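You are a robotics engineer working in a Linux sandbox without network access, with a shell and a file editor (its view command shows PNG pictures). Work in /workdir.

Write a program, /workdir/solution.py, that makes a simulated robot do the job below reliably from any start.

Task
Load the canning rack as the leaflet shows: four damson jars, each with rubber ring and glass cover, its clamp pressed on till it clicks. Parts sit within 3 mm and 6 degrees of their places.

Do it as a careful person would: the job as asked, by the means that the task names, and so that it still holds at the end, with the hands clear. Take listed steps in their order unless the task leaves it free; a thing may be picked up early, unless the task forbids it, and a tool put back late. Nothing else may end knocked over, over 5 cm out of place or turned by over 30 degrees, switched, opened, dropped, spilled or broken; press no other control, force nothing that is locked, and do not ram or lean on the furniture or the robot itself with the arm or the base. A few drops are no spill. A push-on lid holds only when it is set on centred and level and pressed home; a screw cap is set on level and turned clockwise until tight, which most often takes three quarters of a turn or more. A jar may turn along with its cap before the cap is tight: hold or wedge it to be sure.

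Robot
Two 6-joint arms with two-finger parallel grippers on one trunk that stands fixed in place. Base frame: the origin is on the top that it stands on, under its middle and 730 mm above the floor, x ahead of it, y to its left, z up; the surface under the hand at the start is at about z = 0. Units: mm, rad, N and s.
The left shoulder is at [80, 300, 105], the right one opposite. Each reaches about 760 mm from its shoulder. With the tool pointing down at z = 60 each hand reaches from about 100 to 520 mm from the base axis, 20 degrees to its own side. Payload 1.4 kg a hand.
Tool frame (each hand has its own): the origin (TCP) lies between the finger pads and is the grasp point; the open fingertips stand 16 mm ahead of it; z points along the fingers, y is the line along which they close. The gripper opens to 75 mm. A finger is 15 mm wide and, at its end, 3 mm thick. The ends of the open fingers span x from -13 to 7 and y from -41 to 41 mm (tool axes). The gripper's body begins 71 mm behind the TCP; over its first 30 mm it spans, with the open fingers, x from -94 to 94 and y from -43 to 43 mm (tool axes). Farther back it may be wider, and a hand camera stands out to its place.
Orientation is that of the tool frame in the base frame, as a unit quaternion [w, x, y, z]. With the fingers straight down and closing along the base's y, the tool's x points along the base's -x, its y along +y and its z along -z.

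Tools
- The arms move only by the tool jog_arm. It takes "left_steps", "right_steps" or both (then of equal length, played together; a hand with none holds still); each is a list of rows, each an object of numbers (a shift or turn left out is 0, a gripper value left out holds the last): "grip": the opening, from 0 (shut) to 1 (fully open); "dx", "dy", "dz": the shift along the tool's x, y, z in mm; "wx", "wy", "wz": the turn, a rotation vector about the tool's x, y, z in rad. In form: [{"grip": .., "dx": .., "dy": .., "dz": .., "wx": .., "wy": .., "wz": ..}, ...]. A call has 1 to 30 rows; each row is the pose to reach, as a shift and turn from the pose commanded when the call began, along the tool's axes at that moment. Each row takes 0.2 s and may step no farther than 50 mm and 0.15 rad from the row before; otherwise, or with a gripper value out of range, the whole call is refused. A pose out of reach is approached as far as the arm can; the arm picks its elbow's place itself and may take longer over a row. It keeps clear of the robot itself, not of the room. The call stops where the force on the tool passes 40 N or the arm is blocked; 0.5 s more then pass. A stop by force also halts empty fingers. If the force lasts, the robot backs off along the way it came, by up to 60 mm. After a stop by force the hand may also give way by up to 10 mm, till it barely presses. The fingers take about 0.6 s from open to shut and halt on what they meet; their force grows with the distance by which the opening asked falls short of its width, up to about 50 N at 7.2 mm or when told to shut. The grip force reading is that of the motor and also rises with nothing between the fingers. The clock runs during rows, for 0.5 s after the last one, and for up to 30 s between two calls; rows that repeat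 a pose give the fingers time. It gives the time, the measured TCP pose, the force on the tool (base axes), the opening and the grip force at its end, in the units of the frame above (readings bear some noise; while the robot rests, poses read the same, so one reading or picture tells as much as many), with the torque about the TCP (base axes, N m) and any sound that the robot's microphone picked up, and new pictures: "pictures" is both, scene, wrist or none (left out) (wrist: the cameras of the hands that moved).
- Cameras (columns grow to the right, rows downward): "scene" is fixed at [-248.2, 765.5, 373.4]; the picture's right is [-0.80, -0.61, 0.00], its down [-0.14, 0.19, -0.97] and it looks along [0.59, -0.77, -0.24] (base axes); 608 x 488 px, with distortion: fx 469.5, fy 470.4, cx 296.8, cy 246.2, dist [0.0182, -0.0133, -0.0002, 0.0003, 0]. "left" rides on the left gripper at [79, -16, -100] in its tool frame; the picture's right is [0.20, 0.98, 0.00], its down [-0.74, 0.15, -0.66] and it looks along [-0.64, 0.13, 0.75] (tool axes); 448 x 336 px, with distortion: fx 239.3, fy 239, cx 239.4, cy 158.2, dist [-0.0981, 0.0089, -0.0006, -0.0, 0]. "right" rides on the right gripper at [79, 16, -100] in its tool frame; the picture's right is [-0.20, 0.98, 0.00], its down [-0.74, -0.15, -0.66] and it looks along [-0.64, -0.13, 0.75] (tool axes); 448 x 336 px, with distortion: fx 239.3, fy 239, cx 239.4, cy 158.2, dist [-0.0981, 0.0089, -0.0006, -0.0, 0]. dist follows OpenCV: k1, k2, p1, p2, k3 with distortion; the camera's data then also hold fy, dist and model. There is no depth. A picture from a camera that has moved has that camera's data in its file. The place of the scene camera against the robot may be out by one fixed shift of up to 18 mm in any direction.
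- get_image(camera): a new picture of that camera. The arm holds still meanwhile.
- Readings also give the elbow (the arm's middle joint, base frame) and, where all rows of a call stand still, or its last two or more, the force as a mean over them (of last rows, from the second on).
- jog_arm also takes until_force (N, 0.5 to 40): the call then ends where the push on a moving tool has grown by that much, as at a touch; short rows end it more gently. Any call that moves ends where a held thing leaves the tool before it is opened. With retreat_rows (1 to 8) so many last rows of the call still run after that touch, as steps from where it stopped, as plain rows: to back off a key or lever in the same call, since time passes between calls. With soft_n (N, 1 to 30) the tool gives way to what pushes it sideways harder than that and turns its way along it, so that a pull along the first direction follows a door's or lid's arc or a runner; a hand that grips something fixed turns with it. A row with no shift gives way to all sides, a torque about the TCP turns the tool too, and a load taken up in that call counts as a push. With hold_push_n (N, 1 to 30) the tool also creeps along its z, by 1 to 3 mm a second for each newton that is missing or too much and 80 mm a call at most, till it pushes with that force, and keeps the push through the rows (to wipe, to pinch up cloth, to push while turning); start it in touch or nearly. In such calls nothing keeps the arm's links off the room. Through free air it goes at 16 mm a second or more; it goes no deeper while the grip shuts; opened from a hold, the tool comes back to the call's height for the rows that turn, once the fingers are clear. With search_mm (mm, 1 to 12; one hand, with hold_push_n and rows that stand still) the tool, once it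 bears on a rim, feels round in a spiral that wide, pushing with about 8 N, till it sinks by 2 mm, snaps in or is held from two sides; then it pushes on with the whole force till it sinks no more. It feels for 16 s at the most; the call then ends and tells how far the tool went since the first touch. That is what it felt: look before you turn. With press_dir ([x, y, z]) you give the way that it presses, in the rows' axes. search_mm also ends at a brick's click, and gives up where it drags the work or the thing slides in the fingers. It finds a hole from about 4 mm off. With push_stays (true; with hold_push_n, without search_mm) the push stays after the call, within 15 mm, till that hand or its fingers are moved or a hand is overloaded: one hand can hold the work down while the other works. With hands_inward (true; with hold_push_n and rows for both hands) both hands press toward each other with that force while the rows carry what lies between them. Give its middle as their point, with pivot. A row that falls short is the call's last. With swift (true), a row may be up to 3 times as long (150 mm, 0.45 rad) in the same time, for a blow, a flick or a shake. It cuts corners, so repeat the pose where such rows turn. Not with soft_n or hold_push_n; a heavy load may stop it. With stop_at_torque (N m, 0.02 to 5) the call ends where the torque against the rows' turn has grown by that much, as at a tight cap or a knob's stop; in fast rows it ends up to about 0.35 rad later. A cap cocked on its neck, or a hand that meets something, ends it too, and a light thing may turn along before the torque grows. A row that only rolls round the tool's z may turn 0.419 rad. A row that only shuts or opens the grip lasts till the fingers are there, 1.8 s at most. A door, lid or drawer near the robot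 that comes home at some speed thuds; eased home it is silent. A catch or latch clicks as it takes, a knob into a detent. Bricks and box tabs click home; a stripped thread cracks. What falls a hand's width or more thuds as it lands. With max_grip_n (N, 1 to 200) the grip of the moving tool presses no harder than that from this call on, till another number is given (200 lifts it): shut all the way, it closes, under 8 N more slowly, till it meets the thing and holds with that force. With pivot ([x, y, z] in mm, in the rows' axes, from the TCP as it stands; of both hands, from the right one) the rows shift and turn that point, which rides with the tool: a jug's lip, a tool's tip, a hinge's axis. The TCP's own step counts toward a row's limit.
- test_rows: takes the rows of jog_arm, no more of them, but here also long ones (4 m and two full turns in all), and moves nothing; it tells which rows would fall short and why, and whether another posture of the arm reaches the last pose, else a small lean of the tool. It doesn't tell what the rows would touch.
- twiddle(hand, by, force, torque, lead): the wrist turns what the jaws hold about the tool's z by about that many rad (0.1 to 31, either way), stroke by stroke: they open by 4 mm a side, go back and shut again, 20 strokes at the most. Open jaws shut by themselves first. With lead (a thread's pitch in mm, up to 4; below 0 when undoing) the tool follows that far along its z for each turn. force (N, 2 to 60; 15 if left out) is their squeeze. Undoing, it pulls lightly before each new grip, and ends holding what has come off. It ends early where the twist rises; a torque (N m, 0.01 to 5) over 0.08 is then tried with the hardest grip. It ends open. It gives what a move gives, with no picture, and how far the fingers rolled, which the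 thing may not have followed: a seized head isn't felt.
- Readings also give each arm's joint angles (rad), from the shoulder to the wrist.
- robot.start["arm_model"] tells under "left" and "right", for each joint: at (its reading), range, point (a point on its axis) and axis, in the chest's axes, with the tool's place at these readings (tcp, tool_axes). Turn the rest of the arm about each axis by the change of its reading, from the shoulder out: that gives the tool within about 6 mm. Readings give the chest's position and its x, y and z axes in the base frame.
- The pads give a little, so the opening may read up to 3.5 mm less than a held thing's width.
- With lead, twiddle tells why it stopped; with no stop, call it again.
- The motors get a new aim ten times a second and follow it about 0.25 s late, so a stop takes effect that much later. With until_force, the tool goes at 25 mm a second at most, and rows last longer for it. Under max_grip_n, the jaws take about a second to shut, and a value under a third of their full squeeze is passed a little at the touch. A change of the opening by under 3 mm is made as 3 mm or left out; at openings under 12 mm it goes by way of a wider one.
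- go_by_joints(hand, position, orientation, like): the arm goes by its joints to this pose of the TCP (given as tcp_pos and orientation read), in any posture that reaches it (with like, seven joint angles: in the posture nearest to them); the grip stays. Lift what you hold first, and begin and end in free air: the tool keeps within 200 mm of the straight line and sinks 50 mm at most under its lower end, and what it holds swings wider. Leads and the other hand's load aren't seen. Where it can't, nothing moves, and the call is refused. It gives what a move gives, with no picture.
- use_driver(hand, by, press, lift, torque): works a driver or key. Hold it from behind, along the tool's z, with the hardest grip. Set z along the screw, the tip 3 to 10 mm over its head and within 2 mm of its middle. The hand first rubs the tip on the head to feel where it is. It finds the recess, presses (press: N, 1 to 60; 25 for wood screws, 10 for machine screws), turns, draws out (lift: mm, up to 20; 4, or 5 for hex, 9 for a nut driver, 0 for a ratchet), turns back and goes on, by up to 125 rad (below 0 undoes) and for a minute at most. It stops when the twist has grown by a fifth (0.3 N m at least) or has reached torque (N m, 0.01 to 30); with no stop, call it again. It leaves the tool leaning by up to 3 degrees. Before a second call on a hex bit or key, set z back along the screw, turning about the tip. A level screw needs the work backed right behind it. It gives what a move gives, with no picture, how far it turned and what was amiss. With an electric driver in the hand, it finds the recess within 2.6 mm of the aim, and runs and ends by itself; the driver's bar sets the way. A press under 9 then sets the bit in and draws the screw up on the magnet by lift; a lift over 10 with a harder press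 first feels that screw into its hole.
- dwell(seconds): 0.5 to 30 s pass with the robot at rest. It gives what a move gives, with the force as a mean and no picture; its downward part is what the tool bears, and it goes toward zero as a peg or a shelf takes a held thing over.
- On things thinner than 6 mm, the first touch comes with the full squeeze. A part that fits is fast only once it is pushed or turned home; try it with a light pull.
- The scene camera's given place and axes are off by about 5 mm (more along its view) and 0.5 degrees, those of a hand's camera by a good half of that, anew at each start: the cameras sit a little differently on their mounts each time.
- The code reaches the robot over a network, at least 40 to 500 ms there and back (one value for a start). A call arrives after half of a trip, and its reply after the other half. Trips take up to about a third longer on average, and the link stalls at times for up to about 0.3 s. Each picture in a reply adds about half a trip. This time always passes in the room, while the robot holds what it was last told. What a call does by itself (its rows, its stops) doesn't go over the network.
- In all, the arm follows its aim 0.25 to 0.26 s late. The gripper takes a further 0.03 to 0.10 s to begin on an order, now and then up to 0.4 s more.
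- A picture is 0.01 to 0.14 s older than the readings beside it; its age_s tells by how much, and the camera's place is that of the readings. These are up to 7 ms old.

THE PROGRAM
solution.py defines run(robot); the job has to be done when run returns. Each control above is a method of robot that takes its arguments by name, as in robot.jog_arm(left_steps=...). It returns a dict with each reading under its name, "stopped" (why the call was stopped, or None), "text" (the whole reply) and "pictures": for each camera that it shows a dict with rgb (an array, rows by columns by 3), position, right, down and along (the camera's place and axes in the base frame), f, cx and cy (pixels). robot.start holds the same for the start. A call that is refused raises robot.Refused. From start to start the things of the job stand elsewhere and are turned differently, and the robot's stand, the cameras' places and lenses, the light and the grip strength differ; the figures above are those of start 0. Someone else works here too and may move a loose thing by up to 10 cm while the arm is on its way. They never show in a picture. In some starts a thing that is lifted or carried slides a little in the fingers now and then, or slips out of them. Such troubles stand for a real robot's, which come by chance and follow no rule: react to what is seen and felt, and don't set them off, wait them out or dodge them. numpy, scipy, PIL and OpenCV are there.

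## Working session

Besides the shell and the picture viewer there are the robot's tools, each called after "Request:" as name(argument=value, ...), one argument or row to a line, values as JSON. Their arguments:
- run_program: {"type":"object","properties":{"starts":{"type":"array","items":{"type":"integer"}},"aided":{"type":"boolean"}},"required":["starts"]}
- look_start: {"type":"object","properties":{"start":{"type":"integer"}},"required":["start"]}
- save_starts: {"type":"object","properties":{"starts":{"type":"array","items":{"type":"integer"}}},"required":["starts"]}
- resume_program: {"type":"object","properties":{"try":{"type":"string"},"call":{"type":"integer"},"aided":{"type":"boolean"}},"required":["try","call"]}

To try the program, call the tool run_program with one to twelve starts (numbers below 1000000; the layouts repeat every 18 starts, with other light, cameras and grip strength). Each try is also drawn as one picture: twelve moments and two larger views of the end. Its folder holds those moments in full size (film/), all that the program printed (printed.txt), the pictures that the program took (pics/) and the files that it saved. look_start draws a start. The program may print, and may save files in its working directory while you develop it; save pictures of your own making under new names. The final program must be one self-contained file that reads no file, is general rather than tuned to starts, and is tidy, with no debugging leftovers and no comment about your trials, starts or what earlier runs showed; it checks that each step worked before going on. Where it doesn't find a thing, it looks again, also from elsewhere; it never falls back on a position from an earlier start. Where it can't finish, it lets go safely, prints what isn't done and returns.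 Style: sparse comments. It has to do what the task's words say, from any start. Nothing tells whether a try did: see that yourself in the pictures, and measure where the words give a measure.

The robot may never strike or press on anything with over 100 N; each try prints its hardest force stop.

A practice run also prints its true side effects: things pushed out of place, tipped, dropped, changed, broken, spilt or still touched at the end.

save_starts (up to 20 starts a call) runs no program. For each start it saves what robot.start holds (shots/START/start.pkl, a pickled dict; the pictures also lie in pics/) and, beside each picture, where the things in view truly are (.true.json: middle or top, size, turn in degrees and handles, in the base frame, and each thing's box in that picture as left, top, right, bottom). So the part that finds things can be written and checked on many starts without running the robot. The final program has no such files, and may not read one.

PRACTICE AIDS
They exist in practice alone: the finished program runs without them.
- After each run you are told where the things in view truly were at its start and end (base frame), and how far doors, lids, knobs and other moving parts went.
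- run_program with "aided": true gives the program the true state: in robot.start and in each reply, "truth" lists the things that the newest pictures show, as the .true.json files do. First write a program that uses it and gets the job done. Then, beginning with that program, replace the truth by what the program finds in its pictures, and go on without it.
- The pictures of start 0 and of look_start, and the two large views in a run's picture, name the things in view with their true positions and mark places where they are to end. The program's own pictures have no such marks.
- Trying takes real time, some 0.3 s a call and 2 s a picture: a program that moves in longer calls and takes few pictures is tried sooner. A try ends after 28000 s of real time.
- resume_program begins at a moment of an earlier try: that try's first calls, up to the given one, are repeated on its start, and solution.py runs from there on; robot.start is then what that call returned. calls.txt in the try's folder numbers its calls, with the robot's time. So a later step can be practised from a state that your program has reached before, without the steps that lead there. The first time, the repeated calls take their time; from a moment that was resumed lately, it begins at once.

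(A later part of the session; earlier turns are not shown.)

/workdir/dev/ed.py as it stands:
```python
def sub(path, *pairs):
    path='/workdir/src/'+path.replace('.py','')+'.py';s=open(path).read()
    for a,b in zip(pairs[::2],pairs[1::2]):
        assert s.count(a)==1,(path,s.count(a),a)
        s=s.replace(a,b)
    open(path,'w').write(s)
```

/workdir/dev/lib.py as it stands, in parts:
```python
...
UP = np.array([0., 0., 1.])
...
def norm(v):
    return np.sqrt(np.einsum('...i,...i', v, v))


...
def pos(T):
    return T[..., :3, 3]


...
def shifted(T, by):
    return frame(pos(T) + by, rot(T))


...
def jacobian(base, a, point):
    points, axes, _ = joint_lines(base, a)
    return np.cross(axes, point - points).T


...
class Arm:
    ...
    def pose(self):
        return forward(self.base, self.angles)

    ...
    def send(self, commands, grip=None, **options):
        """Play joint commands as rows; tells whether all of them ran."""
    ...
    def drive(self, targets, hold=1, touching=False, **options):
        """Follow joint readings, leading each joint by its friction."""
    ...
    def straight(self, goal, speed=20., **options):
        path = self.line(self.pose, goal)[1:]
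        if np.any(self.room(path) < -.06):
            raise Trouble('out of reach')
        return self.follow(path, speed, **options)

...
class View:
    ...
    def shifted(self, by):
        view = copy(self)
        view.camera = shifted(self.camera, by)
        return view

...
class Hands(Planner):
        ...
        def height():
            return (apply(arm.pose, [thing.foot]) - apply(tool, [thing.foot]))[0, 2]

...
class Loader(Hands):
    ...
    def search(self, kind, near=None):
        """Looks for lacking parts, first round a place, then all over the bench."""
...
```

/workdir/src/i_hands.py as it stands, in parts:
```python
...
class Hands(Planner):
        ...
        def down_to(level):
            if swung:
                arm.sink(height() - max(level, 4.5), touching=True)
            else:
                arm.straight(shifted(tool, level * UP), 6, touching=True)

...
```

Request:
run_program(
  starts=[142,143,144,145,146,147,148,149,150,151,152,153],
  aided=true,
)

```text
start 142: the program ran to its end; ended at 2319 s after 1187 calls; force stops 0; side effects: none; picture: runs/048_start142/film.png
truly, at the start (base frame, mm): damson jar middle [168.0, 74.0, 35.0], turned -99.0 degrees; rubber sealing ring middle [292.0, -390.0, 27.0], turned -90.0 degrees; glass jar cover middle [292.0, 195.0, 29.0], turned -90.0 degrees; damson jar middle [287.0, -11.0, 47.0], turned 120.0 degrees; rubber sealing ring middle [292.0, -485.0, 27.0], turned -90.0 degrees; glass jar cover middle [392.0, 195.0, 29.0], turned -90.0 degrees; damson jar middle [405.0, 3.0, 47.0], turned -43.0 degrees; rubber sealing ring middle [392.0, -390.0, 27.0], turned -90.0 degrees; glass jar cover middle [492.0, 95.0, 29.0], turned -90.0 degrees; damson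 jar middle [487.0, 185.0, 47.0], turned -157.0 degrees; rubber sealing ring middle [392.0, -485.0, 27.0], turned -90.0 degrees; glass jar cover middle [492.0, -5.0, 29.0], turned -90.0 degrees; spring clamp middle [173.0, -398.0, 7.0], turned -162.0 degrees; spring clamp middle [512.0, -429.0, 19.0], turned 114.0 degrees; spring clamp middle [336.0, -591.0, 19.0], turned 28.0 degrees; spring clamp middle [509.0, -365.0, 19.0], turned 168.0 degrees
truly, at the end (base frame, mm): damson jar middle [429.0, -251.0, 53.0], turned -173.0 degrees; rubber sealing ring middle [429.0, -251.0, 83.0], turned -30.0 degrees; glass jar cover middle [429.0, -250.0, 90.0], turned -135.0 degrees; damson jar middle [429.0, -147.0, 53.0], turned 91.0 degrees; rubber sealing ring middle [429.0, -146.0, 83.0], turned -121.0 degrees; glass jar cover middle [326.0, -148.0, 90.0], turned -149.0 degrees; damson jar middle [326.0, -252.0, 53.0], turned -103.0 degrees; rubber sealing ring middle [325.0, -148.0, 83.0], turned -157.0 degrees; glass jar cover middle [327.0, -253.0, 90.0], turned -151.0 degrees; damson jar middle [326.0, -148.0, 53.0], turned 159.0 degrees; rubber sealing ring middle [326.0, -252.0, 83.0], turned 73.0 degrees; glass jar cover middle [429.0, -146.0, 90.0], turned -104.0 degrees; spring clamp middle [326.0, -252.0, 88.0], turned 90.0 degrees; spring clamp middle [429.0, -251.0, 88.0], turned -90.0 degrees; spring clamp middle [429.0, -147.0, 88.0], turned 90.0 degrees; spring clamp middle [326.0, -148.0, 88.0], turned 91.0 degrees

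start 143: the program ran to its end; ended at 2931 s after 1327 calls; force stops 0; side effects: none; picture: runs/048_start143/film.png
truly, at the start (base frame, mm): damson jar middle [218.0, 70.0, 47.0], turned -168.0 degrees; rubber sealing ring middle [292.0, -290.0, 27.0], turned -90.0 degrees; glass jar cover middle [292.0, 295.0, 29.0], turned -90.0 degrees; damson jar middle [180.0, 204.0, 39.0], turned -166.0 degrees; rubber sealing ring middle [292.0, -385.0, 27.0], turned -90.0 degrees; glass jar cover middle [392.0, 295.0, 29.0], turned -90.0 degrees; damson jar middle [406.0, 70.0, 47.0], turned 102.0 degrees; rubber sealing ring middle [392.0, -290.0, 27.0], turned -90.0 degrees; glass jar cover middle [492.0, 195.0, 29.0], turned -90.0 degrees; damson jar middle [386.0, 211.0, 47.0], turned -56.0 degrees; rubber sealing ring middle [392.0, -385.0, 27.0], turned -90.0 degrees; glass jar cover middle [492.0, 95.0, 29.0], turned -90.0 degrees; spring clamp middle [199.0, -344.0, 16.0], turned 156.0 degrees; spring clamp middle [433.0, -460.0, 19.0], turned -166.0 degrees; spring clamp middle [495.0, -362.0, 19.0], turned 136.0 degrees; spring clamp middle [516.0, -524.0, 19.0], turned -114.0 degrees
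truly, at the end (base frame, mm): damson jar middle [428.0, -152.0, 53.0], turned 132.0 degrees; rubber sealing ring middle [428.0, -152.0, 83.0], turned -39.0 degrees; glass jar cover middle [325.0, -48.0, 90.0], turned 163.0 degrees; damson jar middle [325.0, -48.0, 53.0], turned 27.0 degrees; rubber sealing ring middle [428.0, -48.0, 83.0], turned -30.0 degrees; glass jar cover middle [325.0, -151.0, 90.0], turned -166.0 degrees; damson jar middle [325.0, -152.0, 53.0], turned 85.0 degrees; rubber sealing ring middle [325.0, -47.0, 83.0], turned -11.0 degrees; glass jar cover middle [429.0, -47.0, 90.0], turned -120.0 degrees; damson jar middle [428.0, -47.0, 53.0], turned -86.0 degrees; rubber sealing ring middle [325.0, -151.0, 83.0], turned -131.0 degrees; glass jar cover middle [428.0, -153.0, 90.0], turned -105.0 degrees; spring clamp middle [325.0, -152.0, 88.0], turned 91.0 degrees; spring clamp middle [428.0, -47.0, 88.0], turned 89.0 degrees; spring clamp middle [325.0, -48.0, 88.0], turned 90.0 degrees; spring clamp middle [428.0, -152.0, 88.0], turned 91.0 degrees
A try at the clamp for cup 2 failed: the clamp went missing.
A try at the clamp for cup 3 failed: the clamp went missing.

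start 144: the program ran to its end; ended at 3562 s after 1494 calls; force stops 0; side effects: none; picture: runs/048_start144/film.png
truly, at the start (base frame, mm): damson jar middle [183.0, 224.0, 40.0], turned 38.0 degrees; rubber sealing ring middle [292.0, -290.0, 27.0], turned -90.0 degrees; glass jar cover middle [292.0, 295.0, 29.0], turned -90.0 degrees; damson jar middle [148.0, -60.0, 28.0], turned 82.0 degrees; rubber sealing ring middle [292.0, -385.0, 27.0], turned -90.0 degrees; glass jar cover middle [392.0, 295.0, 29.0], turned -90.0 degrees; damson jar middle [405.0, 87.0, 47.0], turned -143.0 degrees; rubber sealing ring middle [392.0, -290.0, 27.0], turned -90.0 degrees; glass jar cover middle [492.0, 195.0, 29.0], turned -90.0 degrees; damson jar middle [495.0, 296.0, 47.0], turned -84.0 degrees; rubber sealing ring middle [392.0, -385.0, 27.0], turned -90.0 degrees; glass jar cover middle [492.0, 95.0, 29.0], turned -90.0 degrees; spring clamp middle [369.0, -476.0, 19.0], turned -55.0 degrees; spring clamp middle [548.0, -433.0, 17.0], turned 2.0 degrees; spring clamp middle [461.0, -389.0, 19.0], turned 85.0 degrees; canning rack middle [377.0, -100.0, 34.0], turned -90.0 degrees
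truly, at the end (base frame, mm): damson jar middle [324.0, -151.0, 53.0], turned -99.0 degrees; rubber sealing ring middle [324.0, -48.0, 83.0], turned -1.0 degrees; glass jar cover middle [324.0, -48.0, 90.0], turned -165.0 degrees; damson jar middle [324.0, -48.0, 53.0], turned 167.0 degrees; glass jar cover middle [323.0, -151.0, 90.0], turned -118.0 degrees; damson jar middle [429.0, -151.0, 53.0], turned -173.0 degrees; rubber sealing ring middle [428.0, -152.0, 83.0], turned -44.0 degrees; glass jar cover middle [428.0, -152.0, 90.0], turned -103.0 degrees; damson jar middle [430.0, -49.0, 53.0], turned -126.0 degrees; rubber sealing ring middle [324.0, -151.0, 83.0], turned -160.0 degrees; glass jar cover middle [429.0, -49.0, 90.0], turned -89.0 degrees; spring clamp middle [324.0, -48.0, 88.0], turned 90.0 degrees; spring clamp middle [430.0, -49.0, 88.0], turned 92.0 degrees; spring clamp middle [324.0, -151.0, 88.0], turned 89.0 degrees; spring clamp middle [429.0, -151.0, 88.0], turned 90.0 degrees
A try at the jar for cup 3 failed: the jar slipped out.
A try at the jar for cup 4 failed: the hand met something.
A try at the cover for cup 4 failed: the cover slipped out.

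start 145: the program ran to its end; ended at 2839 s after 1105 calls; force stops 0; side effects: none; picture: runs/048_start145/film.png
truly, at the start (base frame, mm): damson jar middle [117.0, -19.0, 35.0], turned -143.0 degrees; rubber sealing ring middle [242.0, -240.0, 27.0], turned -90.0 degrees; glass jar cover middle [242.0, 345.0, 29.0], turned -90.0 degrees; damson jar middle [132.0, 151.0, 40.0], turned -158.0 degrees; rubber sealing ring middle [242.0, -335.0, 27.0], turned -90.0 degrees; glass jar cover middle [342.0, 345.0, 29.0], turned -90.0 degrees; damson jar middle [327.0, 118.0, 47.0], turned 1.0 degrees; rubber sealing ring middle [342.0, -240.0, 27.0], turned -90.0 degrees; glass jar cover middle [442.0, 245.0, 29.0], turned -90.0 degrees; damson jar middle [316.0, 252.0, 47.0], turned -25.0 degrees; rubber sealing ring middle [342.0, -335.0, 27.0], turned -90.0 degrees; glass jar cover middle [442.0, 145.0, 29.0], turned -90.0 degrees; spring clamp middle [171.0, -145.0, 19.0], turned 96.0 degrees; spring clamp middle [494.0, -350.0, 19.0], turned -119.0 degrees; spring clamp middle [421.0, -310.0, 19.0], turned -23.0 degrees; spring clamp middle [411.0, -218.0, 19.0], turned 53.0 degrees
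truly, at the end (base frame, mm): damson jar middle [379.0, -102.0, 53.0], turned -159.0 degrees; rubber sealing ring middle [275.0, 2.0, 83.0], turned 32.0 degrees; glass jar cover middle [274.0, 2.0, 90.0], turned 132.0 degrees; damson jar middle [276.0, -102.0, 53.0], turned -83.0 degrees; rubber sealing ring middle [275.0, -103.0, 83.0], turned 106.0 degrees; glass jar cover middle [276.0, -102.0, 90.0], turned -169.0 degrees; rubber sealing ring middle [378.0, 3.0, 83.0], turned -8.0 degrees; glass jar cover middle [379.0, 4.0, 90.0], turned -120.0 degrees; damson jar middle [379.0, 3.0, 53.0], turned -85.0 degrees; rubber sealing ring middle [378.0, -102.0, 83.0], turned -78.0 degrees; glass jar cover middle [378.0, -101.0, 90.0], turned -121.0 degrees; spring clamp middle [276.0, -102.0, 88.0], turned 90.0 degrees; spring clamp middle [275.0, 1.0, 88.0], turned 90.0 degrees; spring clamp middle [379.0, -102.0, 88.0], turned 90.0 degrees; spring clamp middle [379.0, 3.0, 88.0], turned 91.0 degrees
A try at the clamp for cup 2 failed: the clamp went missing.

start 146: the program ran to its end; ended at 2696 s after 1322 calls; force stops 0; side effects: none; picture: runs/048_start146/film.png
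truly, at the start (base frame, mm): damson jar middle [147.0, 124.0, 28.0], turned 91.0 degrees; rubber sealing ring middle [292.0, -190.0, 27.0], turned -90.0 degrees; glass jar cover middle [292.0, 395.0, 29.0], turned -90.0 degrees; damson jar middle [175.0, 226.0, 35.0], turned -51.0 degrees; rubber sealing ring middle [292.0, -285.0, 27.0], turned -90.0 degrees; glass jar cover middle [392.0, 395.0, 29.0], turned -90.0 degrees; damson jar middle [392.0, 195.0, 47.0], turned -81.0 degrees; rubber sealing ring middle [392.0, -190.0, 27.0], turned -90.0 degrees; glass jar cover middle [492.0, 295.0, 29.0], turned -90.0 degrees; damson jar middle [369.0, 305.0, 47.0], turned -69.0 degrees; rubber sealing ring middle [392.0, -285.0, 27.0], turned -90.0 degrees; glass jar cover middle [492.0, 195.0, 29.0], turned -90.0 degrees; spring clamp middle [237.0, -346.0, 19.0], turned 150.0 degrees; spring clamp middle [491.0, -453.0, 19.0], turned 135.0 degrees; spring clamp middle [503.0, -146.0, 19.0], turned -173.0 degrees; spring clamp middle [516.0, -299.0, 19.0], turned -179.0 degrees
truly, at the end (base frame, mm): damson jar middle [325.0, -53.0, 53.0], turned -131.0 degrees; rubber sealing ring middle [429.0, 53.0, 83.0], turned 20.0 degrees; glass jar cover middle [325.0, 52.0, 90.0], turned -165.0 degrees; damson jar middle [325.0, 51.0, 53.0], turned -6.0 degrees; rubber sealing ring middle [325.0, 52.0, 83.0], turned -76.0 degrees; glass jar cover middle [326.0, -52.0, 90.0], turned -150.0 degrees; damson jar middle [430.0, 53.0, 53.0], turned -96.0 degrees; rubber sealing ring middle [325.0, -53.0, 83.0], turned 12.0 degrees; glass jar cover middle [430.0, 54.0, 90.0], turned -121.0 degrees; damson jar middle [429.0, -53.0, 53.0], turned -113.0 degrees; rubber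 sealing ring middle [429.0, -52.0, 83.0], turned 0.0 degrees; glass jar cover middle [429.0, -53.0, 90.0], turned -123.0 degrees; spring clamp middle [325.0, -53.0, 88.0], turned 91.0 degrees; spring clamp middle [325.0, 51.0, 88.0], turned 90.0 degrees; spring clamp middle [429.0, -53.0, 88.0], turned 90.0 degrees; spring clamp middle [430.0, 53.0, 88.0], turned 90.0 degrees
A try at the jar for cup 4 failed: the hand met something.
A try at the clamp for cup 1 failed: the cover is in the way of the clamp.
A try at the clamp for cup 4 failed: the cover is in the way of the clamp.

start 147: the program ran to its end; ended at 2837 s after 1497 calls; force stops 0; side effects: none; picture: runs/048_start147/film.png
truly, at the start (base frame, mm): damson jar middle [150.0, 50.0, 28.0], turned -86.0 degrees; rubber sealing ring middle [292.0, -90.0, 27.0], turned -90.0 degrees; glass jar cover middle [292.0, 495.0, 29.0], turned -90.0 degrees; damson jar middle [143.0, 382.0, 28.0], turned 94.0 degrees; rubber sealing ring middle [292.0, -185.0, 27.0], turned -90.0 degrees; glass jar cover middle [392.0, 495.0, 29.0], turned -90.0 degrees; damson jar middle [392.0, 295.0, 47.0], turned -81.0 degrees; rubber sealing ring middle [392.0, -90.0, 27.0], turned -90.0 degrees; glass jar cover middle [492.0, 395.0, 29.0], turned -90.0 degrees; damson jar middle [413.0, 410.0, 47.0], turned 86.0 degrees; rubber sealing ring middle [392.0, -185.0, 27.0], turned -90.0 degrees; glass jar cover middle [492.0, 295.0, 29.0], turned -90.0 degrees; spring clamp middle [205.0, -376.0, 17.0], turned 10.0 degrees; spring clamp middle [517.0, -250.0, 19.0], turned 117.0 degrees; spring clamp middle [570.0, -82.0, 17.0], turned 112.0 degrees; spring clamp middle [535.0, 42.0, 19.0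], turned 146.0 degrees
truly, at the end (base frame, mm): damson jar middle [324.0, 49.0, 53.0], turned 99.0 degrees; rubber sealing ring middle [429.0, 47.0, 83.0], turned -18.0 degrees; glass jar cover middle [325.0, 151.0, 90.0], turned 149.0 degrees; damson jar middle [325.0, 152.0, 53.0], turned -23.0 degrees; rubber sealing ring middle [429.0, 153.0, 83.0], turned 28.0 degrees; glass jar cover middle [430.0, 153.0, 90.0], turned -150.0 degrees; damson jar middle [430.0, 153.0, 53.0], turned -97.0 degrees; rubber sealing ring middle [324.0, 50.0, 83.0], turned 18.0 degrees; glass jar cover middle [430.0, 47.0, 90.0], turned -150.0 degrees; damson jar middle [430.0, 47.0, 53.0], turned 42.0 degrees; rubber sealing ring middle [325.0, 152.0, 83.0], turned 24.0 degrees; glass jar cover middle [324.0, 49.0, 90.0], turned -138.0 degrees; spring clamp middle [430.0, 153.0, 88.0], turned 91.0 degrees; spring clamp middle [430.0, 47.0, 88.0], turned 90.0 degrees; spring clamp middle [324.0, 49.0, 88.0], turned 90.0 degrees; spring clamp middle [325.0, 152.0, 88.0], turned 91.0 degrees
A try at the clamp for cup 2 failed: the clamp did not go home.
A try at the clamp for cup 2 failed: the clamp did not go home.
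A try at the clamp for cup 4 failed: the cover is in the way of the clamp.

start 148: the program ran to its end; ended at 3389 s after 1497 calls; force stops 0; side effects: none; picture: runs/048_start148/film.png
truly, at the start (base frame, mm): damson jar middle [180.0, -7.0, 35.0], turned -149.0 degrees; rubber sealing ring middle [292.0, -190.0, 27.0], turned -90.0 degrees; glass jar cover middle [292.0, 395.0, 29.0], turned -90.0 degrees; damson jar middle [257.0, 281.0, 47.0], turned 175.0 degrees; rubber sealing ring middle [292.0, -285.0, 27.0], turned -90.0 degrees; glass jar cover middle [392.0, 395.0, 29.0], turned -90.0 degrees; damson jar middle [392.0, 195.0, 47.0], turned -81.0 degrees; rubber sealing ring middle [392.0, -190.0, 27.0], turned -90.0 degrees; glass jar cover middle [492.0, 295.0, 29.0], turned -90.0 degrees; damson jar middle [392.0, 295.0, 47.0], turned -69.0 degrees; rubber sealing ring middle [392.0, -285.0, 27.0], turned -90.0 degrees; glass jar cover middle [492.0, 195.0, 29.0], turned -90.0 degrees; spring clamp middle [163.0, -159.0, 7.0], turned -85.0 degrees; spring clamp middle [366.0, -432.0, 19.0], turned 76.0 degrees; spring clamp middle [446.0, -416.0, 19.0], turned -12.0 degrees; spring clamp middle [485.0, -362.0, 19.0], turned -151.0 degrees
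truly, at the end (base frame, mm): damson jar middle [429.0, -52.0, 53.0], turned -179.0 degrees; rubber sealing ring middle [430.0, -52.0, 83.0], turned -11.0 degrees; glass jar cover middle [323.0, 52.0, 90.0], turned -170.0 degrees; damson jar middle [324.0, 52.0, 53.0], turned 99.0 degrees; rubber sealing ring middle [429.0, 52.0, 83.0], turned -93.0 degrees; glass jar cover middle [324.0, -52.0, 90.0], turned -150.0 degrees; damson jar middle [429.0, 52.0, 53.0], turned -95.0 degrees; rubber sealing ring middle [324.0, -52.0, 83.0], turned 5.0 degrees; glass jar cover middle [429.0, 52.0, 90.0], turned -120.0 degrees; damson jar middle [325.0, -52.0, 53.0], turned -113.0 degrees; rubber sealing ring middle [324.0, 53.0, 83.0], turned -6.0 degrees; glass jar cover middle [428.0, -51.0, 90.0], turned -104.0 degrees; spring clamp middle [325.0, -52.0, 88.0], turned 89.0 degrees; spring clamp middle [429.0, -52.0, 88.0], turned 88.0 degrees; spring clamp middle [429.0, 52.0, 88.0], turned 89.0 degrees; spring clamp middle [324.0, 52.0, 88.0], turned 92.0 degrees
A try at the clamp for cup 1 failed: the clamp did not go home.
A try at the clamp for cup 1 failed: the clamp did not go home.
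A try at the clamp for cup 1 failed: the clamp did not go home.
A try at the clamp for cup 1 failed: the clamp did not go home.
A try at the clamp for cup 2 failed: the cover is in the way of the clamp.

start 149: the program ran to its end; ended at 3175 s after 1685 calls; force stops 0; side effects: none; picture: runs/048_start149/film.png
truly, at the start (base frame, mm): damson jar middle [215.0, 193.0, 47.0], turned 147.0 degrees; rubber sealing ring middle [292.0, -190.0, 27.0], turned -90.0 degrees; glass jar cover middle [292.0, 395.0, 29.0], turned -90.0 degrees; damson jar middle [143.0, 69.0, 28.0], turned 93.0 degrees; rubber sealing ring middle [292.0, -285.0, 27.0], turned -90.0 degrees; glass jar cover middle [392.0, 395.0, 29.0], turned -90.0 degrees; damson jar middle [402.0, 248.0, 47.0], turned -126.0 degrees; rubber sealing ring middle [392.0, -190.0, 27.0], turned -90.0 degrees; glass jar cover middle [492.0, 295.0, 29.0], turned -90.0 degrees; damson jar middle [363.0, 490.0, 40.0], turned -8.0 degrees; rubber sealing ring middle [392.0, -285.0, 27.0], turned -90.0 degrees; glass jar cover middle [492.0, 195.0, 29.0], turned -90.0 degrees; spring clamp middle [177.0, -371.0, 7.0], turned 7.0 degrees; spring clamp middle [403.0, -397.0, 19.0], turned -70.0 degrees; spring clamp middle [544.0, -253.0, 19.0], turned 123.0 degrees; spring clamp middle [474.0, -334.0, 19.0], turned -165.0 degrees
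truly, at the end (base frame, mm): damson jar middle [325.0, -52.0, 53.0], turned 87.0 degrees; rubber sealing ring middle [428.0, 53.0, 83.0], turned 6.0 degrees; glass jar cover middle [325.0, 52.0, 90.0], turned -120.0 degrees; damson jar middle [326.0, 53.0, 53.0], turned -72.0 degrees; rubber sealing ring middle [325.0, 53.0, 83.0], turned 8.0 degrees; glass jar cover middle [324.0, -52.0, 90.0], turned -159.0 degrees; damson jar middle [429.0, 53.0, 53.0], turned -140.0 degrees; rubber sealing ring middle [325.0, -52.0, 83.0], turned 76.0 degrees; glass jar cover middle [429.0, 54.0, 90.0], turned -121.0 degrees; damson jar middle [430.0, -53.0, 53.0], turned -129.0 degrees; rubber sealing ring middle [429.0, -53.0, 83.0], turned -26.0 degrees; glass jar cover middle [429.0, -52.0, 90.0], turned -121.0 degrees; spring clamp middle [325.0, -52.0, 88.0], turned 90.0 degrees; spring clamp middle [326.0, 53.0, 88.0], turned 90.0 degrees; spring clamp middle [430.0, -53.0, 88.0], turned 88.0 degrees; spring clamp middle [429.0, 53.0, 88.0], turned -90.0 degrees
A try at the jar for cup 3 failed: the jar did not go home.
A try at the clamp for cup 1 failed: the clamp did not go home.
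A try at the clamp for cup 1 failed: the cover is in the way of the clamp.
A try at the clamp for cup 1 failed: the clamp is not there.
A try at the clamp for cup 1 failed: the cover is in the way of the clamp.
A try at the clamp for cup 2 failed: the cover is in the way of the clamp.
A try at the clamp for cup 2 failed: the clamp went missing.

start 150: the program ran to its end; ended at 2936 s after 1379 calls; force stops 0; side effects: none; picture: runs/048_start150/film.png
truly, at the start (base frame, mm): damson jar middle [140.0, -45.0, 28.0], turned 170.0 degrees; rubber sealing ring middle [292.0, -290.0, 27.0], turned -90.0 degrees; glass jar cover middle [292.0, 295.0, 29.0], turned -90.0 degrees; damson jar middle [180.0, 195.0, 39.0], turned 97.0 degrees; rubber sealing ring middle [292.0, -385.0, 27.0], turned -90.0 degrees; glass jar cover middle [392.0, 295.0, 29.0], turned -90.0 degrees; damson jar middle [392.0, 95.0, 47.0], turned -81.0 degrees; rubber sealing ring middle [392.0, -290.0, 27.0], turned -90.0 degrees; glass jar cover middle [492.0, 195.0, 29.0], turned -90.0 degrees; damson jar middle [407.0, 186.0, 47.0], turned -49.0 degrees; rubber sealing ring middle [392.0, -385.0, 27.0], turned -90.0 degrees; glass jar cover middle [492.0, 95.0, 29.0], turned -90.0 degrees; spring clamp middle [166.0, -359.0, 7.0], turned 66.0 degrees; spring clamp middle [493.0, -289.0, 19.0], turned -127.0 degrees; spring clamp middle [520.0, -466.0, 19.0], turned -108.0 degrees; spring clamp middle [529.0, -391.0, 19.0], turned -61.0 degrees
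truly, at the end (base frame, mm): damson jar middle [326.0, -49.0, 53.0], turned -67.0 degrees; rubber sealing ring middle [429.0, -153.0, 83.0], turned -12.0 degrees; glass jar cover middle [325.0, -48.0, 90.0], turned 165.0 degrees; damson jar middle [325.0, -152.0, 53.0], turned 7.0 degrees; rubber sealing ring middle [429.0, -49.0, 83.0], turned -7.0 degrees; glass jar cover middle [324.0, -152.0, 90.0], turned -146.0 degrees; damson jar middle [430.0, -153.0, 53.0], turned -111.0 degrees; rubber sealing ring middle [325.0, -49.0, 83.0], turned -25.0 degrees; glass jar cover middle [430.0, -153.0, 90.0], turned -120.0 degrees; damson jar middle [430.0, -49.0, 53.0], turned -80.0 degrees; rubber sealing ring middle [324.0, -152.0, 83.0], turned -78.0 degrees; glass jar cover middle [430.0, -49.0, 90.0], turned -89.0 degrees; spring clamp middle [430.0, -49.0, 88.0], turned -90.0 degrees; spring clamp middle [430.0, -153.0, 88.0], turned 89.0 degrees; spring clamp middle [325.0, -152.0, 88.0], turned 91.0 degrees; spring clamp middle [326.0, -49.0, 88.0], turned 90.0 degrees
A try at the clamp for cup 1 failed: the clamp did not go home.
A try at the clamp for cup 1 failed: the clamp did not go home.
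A try at the clamp for cup 1 failed: the cover is in the way of the clamp.

start 151: the program ran to its end; ended at 2288 s after 1194 calls; force stops 0; side effects: none; picture: runs/048_start151/film.png
truly, at the start (base frame, mm): damson jar middle [184.0, 11.0, 35.0], turned 73.0 degrees; rubber sealing ring middle [292.0, -290.0, 27.0], turned -90.0 degrees; glass jar cover middle [292.0, 295.0, 29.0], turned -90.0 degrees; damson jar middle [273.0, 108.0, 47.0], turned -178.0 degrees; rubber sealing ring middle [292.0, -385.0, 27.0], turned -90.0 degrees; glass jar cover middle [392.0, 295.0, 29.0], turned -90.0 degrees; damson jar middle [494.0, 285.0, 47.0], turned -146.0 degrees; rubber sealing ring middle [392.0, -290.0, 27.0], turned -90.0 degrees; glass jar cover middle [492.0, 195.0, 29.0], turned -90.0 degrees; damson jar middle [397.0, 70.0, 47.0], turned 14.0 degrees; rubber sealing ring middle [392.0, -385.0, 27.0], turned -90.0 degrees; glass jar cover middle [492.0, 95.0, 29.0], turned -90.0 degrees; spring clamp middle [192.0, -203.0, 14.0], turned -42.0 degrees; spring clamp middle [447.0, -310.0, 19.0], turned 87.0 degrees; spring clamp middle [496.0, -540.0, 19.0], turned 20.0 degrees; spring clamp middle [536.0, -298.0, 19.0], turned -151.0 degrees
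truly, at the end (base frame, mm): damson jar middle [430.0, -153.0, 53.0], turned 26.0 degrees; rubber sealing ring middle [324.0, -152.0, 83.0], turned -132.0 degrees; glass jar cover middle [326.0, -47.0, 90.0], turned 179.0 degrees; damson jar middle [429.0, -47.0, 53.0], turned 152.0 degrees; rubber sealing ring middle [429.0, -154.0, 83.0], turned -32.0 degrees; glass jar cover middle [324.0, -152.0, 90.0], turned -165.0 degrees; damson jar middle [326.0, -47.0, 53.0], turned 153.0 degrees; rubber sealing ring middle [429.0, -48.0, 83.0], turned -90.0 degrees; glass jar cover middle [429.0, -47.0, 90.0], turned -120.0 degrees; damson jar middle [324.0, -152.0, 53.0], turned -2.0 degrees; rubber sealing ring middle [326.0, -48.0, 83.0], turned -144.0 degrees; glass jar cover middle [430.0, -153.0, 90.0], turned -106.0 degrees; spring clamp middle [324.0, -152.0, 88.0], turned -90.0 degrees; spring clamp middle [429.0, -47.0, 88.0], turned 90.0 degrees; spring clamp middle [430.0, -153.0, 88.0], turned 92.0 degrees; spring clamp middle [326.0, -47.0, 88.0], turned 90.0 degrees

start 152: the program ran to its end; ended at 2352 s after 1152 calls; force stops 0; side effects: none; picture: runs/048_start152/film.png
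truly, at the start (base frame, mm): damson jar middle [122.0, -85.0, 35.0], turned 1.0 degrees; rubber sealing ring middle [242.0, -240.0, 27.0], turned -90.0 degrees; glass jar cover middle [242.0, 345.0, 29.0], turned -90.0 degrees; damson jar middle [103.0, 95.0, 28.0], turned -92.0 degrees; rubber sealing ring middle [242.0, -335.0, 27.0], turned -90.0 degrees; glass jar cover middle [342.0, 345.0, 29.0], turned -90.0 degrees; damson jar middle [319.0, 145.0, 47.0], turned -114.0 degrees; rubber sealing ring middle [342.0, -240.0, 27.0], turned -90.0 degrees; glass jar cover middle [442.0, 245.0, 29.0], turned -90.0 degrees; damson jar middle [342.0, 245.0, 47.0], turned -69.0 degrees; rubber sealing ring middle [342.0, -335.0, 27.0], turned -90.0 degrees; glass jar cover middle [442.0, 145.0, 29.0], turned -90.0 degrees; spring clamp middle [134.0, -484.0, 15.0], turned -1.0 degrees; spring clamp middle [405.0, -213.0, 19.0], turned 110.0 degrees; spring clamp middle [462.0, -295.0, 19.0], turned -167.0 degrees; spring clamp middle [438.0, -513.0, 18.0], turned 36.0 degrees
truly, at the end (base frame, mm): damson jar middle [379.0, -103.0, 53.0], turned -3.0 degrees; rubber sealing ring middle [273.0, 2.0, 83.0], turned 23.0 degrees; glass jar cover middle [274.0, -103.0, 90.0], turned 149.0 degrees; damson jar middle [274.0, -103.0, 53.0], turned 65.0 degrees; rubber sealing ring middle [274.0, -103.0, 83.0], turned -90.0 degrees; glass jar cover middle [273.0, 3.0, 90.0], turned -149.0 degrees; rubber sealing ring middle [379.0, -104.0, 83.0], turned -16.0 degrees; damson jar middle [274.0, 2.0, 53.0], turned -127.0 degrees; glass jar cover middle [378.0, -103.0, 90.0], turned -120.0 degrees; spring clamp middle [274.0, -103.0, 88.0], turned 90.0 degrees; spring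 clamp middle [379.0, -103.0, 88.0], turned -89.0 degrees; spring clamp middle [274.0, 2.0, 88.0], turned 90.0 degrees

start 153: the program ran to its end; ended at 3022 s after 1497 calls; force stops 0; side effects: none; picture: runs/048_start153/film.png
truly, at the start (base frame, mm): damson jar middle [151.0, 275.0, 28.0], turned -91.0 degrees; rubber sealing ring middle [292.0, -390.0, 27.0], turned -90.0 degrees; glass jar cover middle [292.0, 195.0, 29.0], turned -90.0 degrees; damson jar middle [145.0, 128.0, 28.0], turned -88.0 degrees; rubber sealing ring middle [292.0, -485.0, 27.0], turned -90.0 degrees; glass jar cover middle [392.0, 195.0, 29.0], turned -90.0 degrees; damson jar middle [375.0, -13.0, 47.0], turned -165.0 degrees; rubber sealing ring middle [392.0, -390.0, 27.0], turned -90.0 degrees; glass jar cover middle [492.0, 95.0, 29.0], turned -90.0 degrees; damson jar middle [392.0, 95.0, 47.0], turned -69.0 degrees; rubber sealing ring middle [392.0, -485.0, 27.0], turned -90.0 degrees; glass jar cover middle [492.0, -5.0, 29.0], turned -90.0 degrees; spring clamp middle [176.0, -604.0, 7.0], turned -88.0 degrees; spring clamp middle [332.0, -595.0, 29.0], turned -90.0 degrees; spring clamp middle [460.0, -569.0, 19.0], turned 100.0 degrees; spring clamp middle [535.0, -566.0, 19.0], turned 166.0 degrees
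truly, at the end (base frame, mm): damson jar middle [326.0, -147.0, 53.0], turned 114.0 degrees; rubber sealing ring middle [428.0, -252.0, 83.0], turned 128.0 degrees; glass jar cover middle [428.0, -252.0, 90.0], turned -150.0 degrees; damson jar middle [325.0, -252.0, 53.0], turned -23.0 degrees; rubber sealing ring middle [428.0, -148.0, 83.0], turned 68.0 degrees; glass jar cover middle [327.0, -148.0, 90.0], turned -136.0 degrees; damson jar middle [429.0, -148.0, 53.0], turned 165.0 degrees; rubber sealing ring middle [325.0, -251.0, 83.0], turned -124.0 degrees; glass jar cover middle [324.0, -251.0, 90.0], turned -150.0 degrees; damson jar middle [429.0, -252.0, 53.0], turned -114.0 degrees; rubber sealing ring middle [326.0, -148.0, 83.0], turned -160.0 degrees; glass jar cover middle [429.0, -148.0, 90.0], turned -105.0 degrees; spring clamp middle [429.0, -252.0, 88.0], turned 89.0 degrees; spring clamp middle [429.0, -148.0, 88.0], turned -89.0 degrees; spring clamp middle [326.0, -147.0, 88.0], turned -90.0 degrees; spring clamp middle [325.0, -252.0, 88.0], turned 89.0 degrees
A try at the jar for cup 3 failed: the hand met something.
A try at the jar for cup 4 failed: the hand met something.
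A try at the jar for cup 4 failed: the jar did not go home.
A try at the jar for cup 4 failed: the jar did not go home.
A try at the jar for cup 4 failed: the arm was stopped on its way.
A try at the jar for cup 4 failed: the jar slipped out.
A try at the ring for cup 3 failed: the fingers missed the ring.
A try at the clamp for cup 3 failed: the clamp is not there.
```

```bash
cd /workdir
python3 - <<'E'
import re,glob
for f in sorted(glob.glob('runs/048*/out.txt')):
    on=False;s=''
    for l in open(f):
        m=re.search(r'--- clamp .* (left|right) hold (\d+) lean',l)
        if m: side,hold=m.groups()
        if 'cover seen' in l: on=True;pr=''
        elif on and '] entry' in l: en=re.search(r'entry \[(.*?)\] want \[(.*?)\] TRUE (.*)',l)
        elif on and '] probe' in l: pr=l.split()[2]
        elif on and '] down' in l:
            on=False;d=re.search(r'down \[(.*?)\] \[(.*?)\]',l);h=float(d.group(1).split()[2])
            s+=f' {h:.0f}/{pr}' 
    print(f[14:17],s)
E
python3 dev/drag.py 048 | head -2 | cut -c1-200; python3 dev/drag.py 048 | tail -n +3 | wc -l; python3 - <<'E'
import re
n=0;k=0
for l in open('/workdir/runs/048_start148/out.txt'):
    if 'cover seen' in l: k=4
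    if k and re.search('entry|probe|down',l) and n<12: print(l.rstrip()[:140]);n+=1
E
```

```text
142  9/1.87 6/2.0 5/-1.5 5/-1.01
143  8/2.08 7/3.76 6/3.44 5/1.82
144  25/8.06 24/7.56 3/0.5 7/3.03 7/2.14 5/0.24
145  7/2.31 6/-0.21 3/-0.28 4/-0.45
146  10/2.2 25/8.85 21/4.81 7/-2.22 8/3.26 4/0.45 22/5.51 10/4.5 5/1.14
147  21/4.68 8/1.64 22/5.82 23/6.98 25/8.17 24/7.99 24/7.68 24/7.52 21/4.83 8/3.11 5/0.08 26/9.35 10/3.01 4/-0.93
148  22/5.77 22/5.66 25/8.48 25/8.12 25/8.31 24/7.93 22/5.53 24/7.35 24/7.27 21/4.78 24/7.96 25/8.79 8/4.06 10/3.17 4/-0.41 8/3.46 7/-0.32
149  27/10.27 24/7.29 22/5.99 22/5.47 10/3.33 10/3.62 6/0.28 23/6.62 9/3.47 23/6.77 25/8.7 7/3.8 5/0.32 22/5.21 6/2.57
150  22/5.84 21/4.59 22/5.13 22/5.83 26/9.27 24/7.43 23/6.01 9/2.89 25/8.31 6/2.74 4/-0.36 21/4.51 9/2.59 4/-0.72
151  22/5.23 9/2.75 8/3.58 5/1.71 7/1.94
152  23/6.14 7/3.08 21/4.53 6/-0.09 7/1.92 4/-0.58
153  8/3.55 8/4.31 4/-1.04 3/-0.07
near 30 cover [0.   0.13] jar [0. 0.] clamp-cover before [-0.2   0.17 17.1 ] [1.22 0.69 3.26] clamp move [ -0.13  -0.03 -10.67]
far 72 cover [0.01 0.06] jar [0.   0.04] clamp-cover before [-0.39  0.1  21.81] [1.36 0.93 4.69] clamp move [ 0.03 -0.07 -6.89]
0
[791] entry [ 0.   -0.55 -0.44] want [430.08  53.55  95.62] TRUE [429.0, 51.0, 116.0] t4 y90.0
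[793] probe 5.77 [0.  0.6 0.1]
[793] down [ 0.93 -1.53 22.27] [0.  0.6 0.1] TRUE [429.0, 51.0, 109.0] t3 y90.0
[802] entry [ 0.58 -0.14 -0.27] want [429.47  53.48  95.33] TRUE [429.0, 51.0, 116.0] t4 y90.0
[804] probe 5.66 [-1.   0.2 -0.2]
[804] down [ 1.8  -1.32 22.16] [-1.   0.2 -0.2] TRUE [429.0, 51.0, 109.0] t3 y90.0
[815] entry [-0.01  0.45 -0.33] want [430.36  53.3   95.7 ] TRUE [429.0, 52.0, 116.0] t3 y90.0
[817] probe 8.48 [-1.2  1.9 -0.6]
[817] down [ 0.99 -0.61 24.98] [-1.2  1.9 -0.6] TRUE [429.0, 52.0, 112.0] t3 y90.0
[826] entry [-0.28  0.19 -0.33] want [393.1  239.98  35.5 ] TRUE [393.0, 239.0, 32.0] t1 y90.0
[827] down [-0.02  0.07  0.24] [-2.6  2.   3. ] TRUE [392.0, 239.0, 29.0] t0 y90.0
[870] entry [0.19 0.23 0.96] want [ 273.72 -405.14   35.5 ] TRUE [273.0, -406.0, 34.0] t4 y120.0
```

```bash
cd /workdir && python3 - <<'E'
import sys; sys.path.insert(0,'dev')
from ed import sub
sub('b_arm','''    def sink(self, depth, **options):
        """Down by the shoulder alone, which keeps the other joints' friction out of it."""
        lever = max(norm(jacobian(self.base, self.angles, pos(self.pose))[:, 1]), 150)
        steps = np.linspace(0, depth / lever, 2 + int(abs(depth) / 4))[1:]
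        return self.drive(self.read + np.outer(steps, np.eye(6)[1]), **options)
''','''    def dip(self, depth):
        """The joint move that lowers the tool by the shoulder alone."""
        return np.eye(6)[1] * depth / max(norm(jacobian(self.base, self.angles, pos(self.pose))[:, 1]), 150)

    def sink(self, depth, **options):
        """Down by the shoulder alone, which keeps the other joints' friction out of it."""
        return self.drive(np.linspace(self.read, self.read + self.dip(depth), 2 + int(abs(depth) / 4))[1:], **options)

    def sink_fully(self, depth):
        """Sinks, and aims farther for as long as mere friction holds the arm back."""
        level = self.pose[2, 3] - depth
        self.sink(depth, touching=True)
        for _ in range(3):
            short = self.pose[2, 3] - level
            if short > 1.5 and norm(self.force) < 8:
                self.send([self.command + self.dip(short)] * 2)
''')
sub('i_hands','''arm.sink(height() - max(level, 4.5), touching=True)''','''arm.sink_fully(height() - max(level, 4.5))''')
E
python3 - <<'E'
import re
def show(f,lo,hi,pat):
  for l in open(f'/workdir/runs/{f}/out.txt'):
    m=re.match(r'\[(\d+)\]',l)
    if m: n=int(m.group(1))
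    if lo<=n<=hi and re.search(pat,l): print(l.rstrip()[:175])
  print()
for s in (143,145,149):
    L=open(f'/workdir/runs/048_start{s}/out.txt').read().split('\n')
    for k,l in enumerate(L):
        if 'GONE' in l: print(s,l[:70],'|',L[k-1][-45:])
show('048_start153',380,640,'---|TROUBLE|blocked|probe|down|SLID|in hand')
E
```

```text
143 [881] GONE clamp [ 496.34 -361.96   18.94] | 02] 0.0 TRUE [452.0, -410.0, 19.0] t90 y142.0
143 [995] GONE clamp [381.51  17.42  28.55] | .48] 180.0 TRUE [428.0, -47.0, 88.0] t0 y89.0
145 [789] GONE clamp [ 420.74 -309.94   18.51] | 2] 90.0 TRUE [426.0, -340.0, 19.0] t90 y-19.0
149 [1383] GONE clamp [268.8  169.34  19.01] | 33] 90.0 TRUE [269.0, 169.0, 19.0] t90 y150.0
[395] in hand 0.53 [ 0.63 -0.02  0.09] [0.01 1.47 0.  ] gap 53.3 at [ 322.26 -253.86   91.23] TRUE [322.0, -251.0, 93.0] t1 y120.0
[405] probe 1.48 [ 1.4 -2.1 -1.9]
[406] down [0.17 1.49 9.08] [-7.  -7.6  8.1] TRUE [325.0, -253.0, 66.0] t4 y120.0
[411] in hand 0.47 [ 0.17 -0.    0.05] [0.01 0.45 0.  ] gap 53.0 at [ 324.2  -252.39   92.76] TRUE [324.0, -251.0, 95.0] t2 y120.0
[419] probe 0.3 [-2.  -1.1  1. ]
[420] down [-0.72  2.27  9.12] [ -9.6 -11.4  10.3] TRUE [325.0, -252.0, 66.0] t3 y120.0
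[424] in hand 0.53 [-0.35 -0.02  0.04] [-0.01  0.71  0.  ] gap 53.0 at [ 325.59 -253.11   93.82] TRUE [325.0, -251.0, 95.0] t2 y120.0
[431] probe 0.75 [-1.2 -0.8  0.4]
[432] down [-0.28  1.14  8.8 ] [-7.3 -7.5  8. ] TRUE [325.0, -253.0, 65.0] t4 y120.0
[434] TROUBLE Trouble the jar did not go home
[440] in hand 0.59 [-0.15  0.01 -0.09] [ 0.  -0.3 -0. ] gap 53.0 at [392.4  84.6  64.4] TRUE [391.0, 83.0, 62.0] t86 y-47.0
[445] down [-0.35  0.06 -0.15] [-2.1 -2.5  1.1] TRUE [391.0, 82.0, 41.0] t87 y-46.0
[462] --- jar [390.06  83.39  40.69] left hold 17 lean 38.02 stop None
[479] in hand 0.53 [ 0.79 -0.18  0.47] [ 0.04 -0.99  0.  ] gap 55.4 at [ 324.58 -251.37   88.94] TRUE [323.0, -250.0, 88.0] t1 y-1.0
[485] probe 8.91 [-0.3  0.4 -1.5]
[485] down [ 0.42 -1.93 18.91] [-0.3  0.4 -1.5] TRUE [325.0, -253.0, 74.0] t4 y-1.0
[488] in hand 0.48 [-0.37 -0.12  0.27] [ 0.02 -0.19 -0.  ] gap 55.4 at [ 324.65 -252.45   90.75] TRUE [323.0, -251.0, 88.0] t2 y0.0
[499] probe 10.41 [ 0.9 -2.3 -0.3]
[499] down [ 0.51 -2.43 20.41] [ 0.9 -2.3 -0.3] TRUE [326.0, -252.0, 75.0] t4 y-1.0
[504] in hand 0.53 [-0.13 -0.14  0.16] [0.03 0.09 0.  ] gap 55.4 at [ 326.09 -253.85   96.89] TRUE [325.0, -253.0, 96.0] t3 y0.0
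[514] probe 3.5 [ 1.5 -1.3  2.9]
[515] down [ 1.41 -2.03 12.57] [-1.5  1.8  5.6] TRUE [326.0, -253.0, 67.0] t2 y-1.0
[516] TROUBLE Trouble the jar did not go home
[520] in hand 0.62 [-0.65 -0.15  2.08] [ 0.02 -2.12  0.  ] gap 55.4 at [274.41  -6.92  66.3 ] TRUE [276.0, -8.0, 67.0] t89 y133.0
[529] down [ 0.54 -0.31 -1.22] [-1.5  1.8 -1.5] TRUE [275.0, -7.0, 42.0] t87 y132.0
[547] --- jar [274.66  -4.97  41.28] left hold 16 lean 43.0 stop None
[563] TROUBLE Trouble the arm was stopped on its way
[567] in hand 0.86 [ 0.25  0.04 -0.28] [-0.01  0.82  0.  ] gap 55.6 at [378.52 -21.2   70.32] TRUE [378.0, -22.0, 69.0] t0 y10.0
[573] down [ 0.35 -0.85  0.89] [-2.5  1.8 -0.2] TRUE [378.0, -22.0, 48.0] t1 y10.0
[590] --- jar [377.14 -20.35  47.03] right hold 1 lean 10.01 stop None
[604] TROUBLE Missing the jar slipped out
[624] --- jar [380.09 -17.99  46.94] right hold 1 lean 10.0 stop None
[636] in hand 0.38 [ 0.86  0.08 -1.24] [0.07 1.55 0.  ] gap 56.4 at [ 326.17 -251.97   89.42] TRUE [323.0, -250.0, 91.0] t1 y-21.0
```

```bash
cd /workdir && python3 - <<'E'
import sys; sys.path.insert(0,'dev')
from ed import sub
sub('b_arm','''    def sink_fully(self, depth):
        """Sinks, and aims farther for as long as mere friction holds the arm back."""
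        level = self.pose[2, 3] - depth
        self.sink(depth, touching=True)
        for _ in range(3):
            short = self.pose[2, 3] - level
            if short > 1.5 and norm(self.force) < 8:
                self.send([self.command + self.dip(short)] * 2)

''','')
sub('i_hands','''            if swung:
                arm.sink_fully(height() - max(level, 4.5))
            else:
                arm.straight(shifted(tool, level * UP), 6, touching=True)
''','''            if swung:
                arm.sink(height() - level, touching=True)
            else:
                arm.straight(shifted(tool, level * UP), 6, touching=True)
            for _ in range(3):
                short = height() - max(level, 2)
                if short > 1.5 and norm(arm.force) < 8:
                    arm.send([arm.command + arm.dip(short)] * 2)
''','''            down_to(-2.5)
''','''            down_to(4.5 if swung else -2.5)
''')
E
sed -n '/def lower/,/def put/p' src/i_hands.py; dev/build.sh
```

```text
    def lower(self, arm, thing, tool, goal=None):
        """Lowers a held part that is lined up; returns by how much it stays too high.

        With a goal on the rack, the aim is corrected once more from just above.
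        A clamp then goes by the shoulder alone, as any sway would drag the cover along."""
        def height():
            return (apply(arm.pose, [thing.foot]) - apply(tool, [thing.foot]))[0, 2]

        def down_to(level):
            if swung:
                arm.sink(height() - level, touching=True)
            else:
                arm.straight(shifted(tool, level * UP), 6, touching=True)
            for _ in range(3):
                short = height() - max(level, 2)
                if short > 1.5 and norm(arm.force) < 8:
                    arm.send([arm.command + arm.dip(short)] * 2)

        sunk = 0. if goal is None else thing.sunk
        swung = goal is not None and isinstance(thing, Clamp)
        start = arm.above(tool, sunk + 6) if swung else arm.above(shifted(tool, sunk * UP), 4.5)
        arm.straight(shifted(start, 2 * UP), 8)
        if goal is not None:
            arm.settle(start, thing.foot, across=1.5, height=2, tilt=1.5, tries=4)
            aimed = tool @ inv(thing.hold)
            shift = pos(self.as_seen(arm.look(), goal, aimed)) - pos(aimed)
            say('second look', shift)
            start, tool = shifted(start, shift), shifted(tool, shift)
        arm.settle(start, thing.foot, across=.5, height=1.3, tilt=1.5, tries=18)
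        say('entry', apply(arm.pose, [thing.foot])[0] - apply(start, [thing.foot])[0], 'want', pos(tool @ inv(thing.hold)), TRUTH(thing, arm))
        if norm(arm.force) < TOUCH:
            arm.sink(height() - sunk + 2.5, touching=True)
        if sunk > 7 and norm(arm.force) < TOUCH:
            down_to(sunk - 7)
            say('probe', height() - sunk + 7, arm.force)
        if sunk and norm(arm.force) < TOUCH and (sunk < 7 or height() < sunk - 2.5):
            down_to(4.5 if swung else -2.5)
        say('down', apply(arm.pose, [thing.foot])[0] - apply(tool, [thing.foot])[0], arm.force, TRUTH(thing, arm))
        thing.T = tool @ inv(thing.hold)
        return height()

    def put(self, arm, thing, rest):
```

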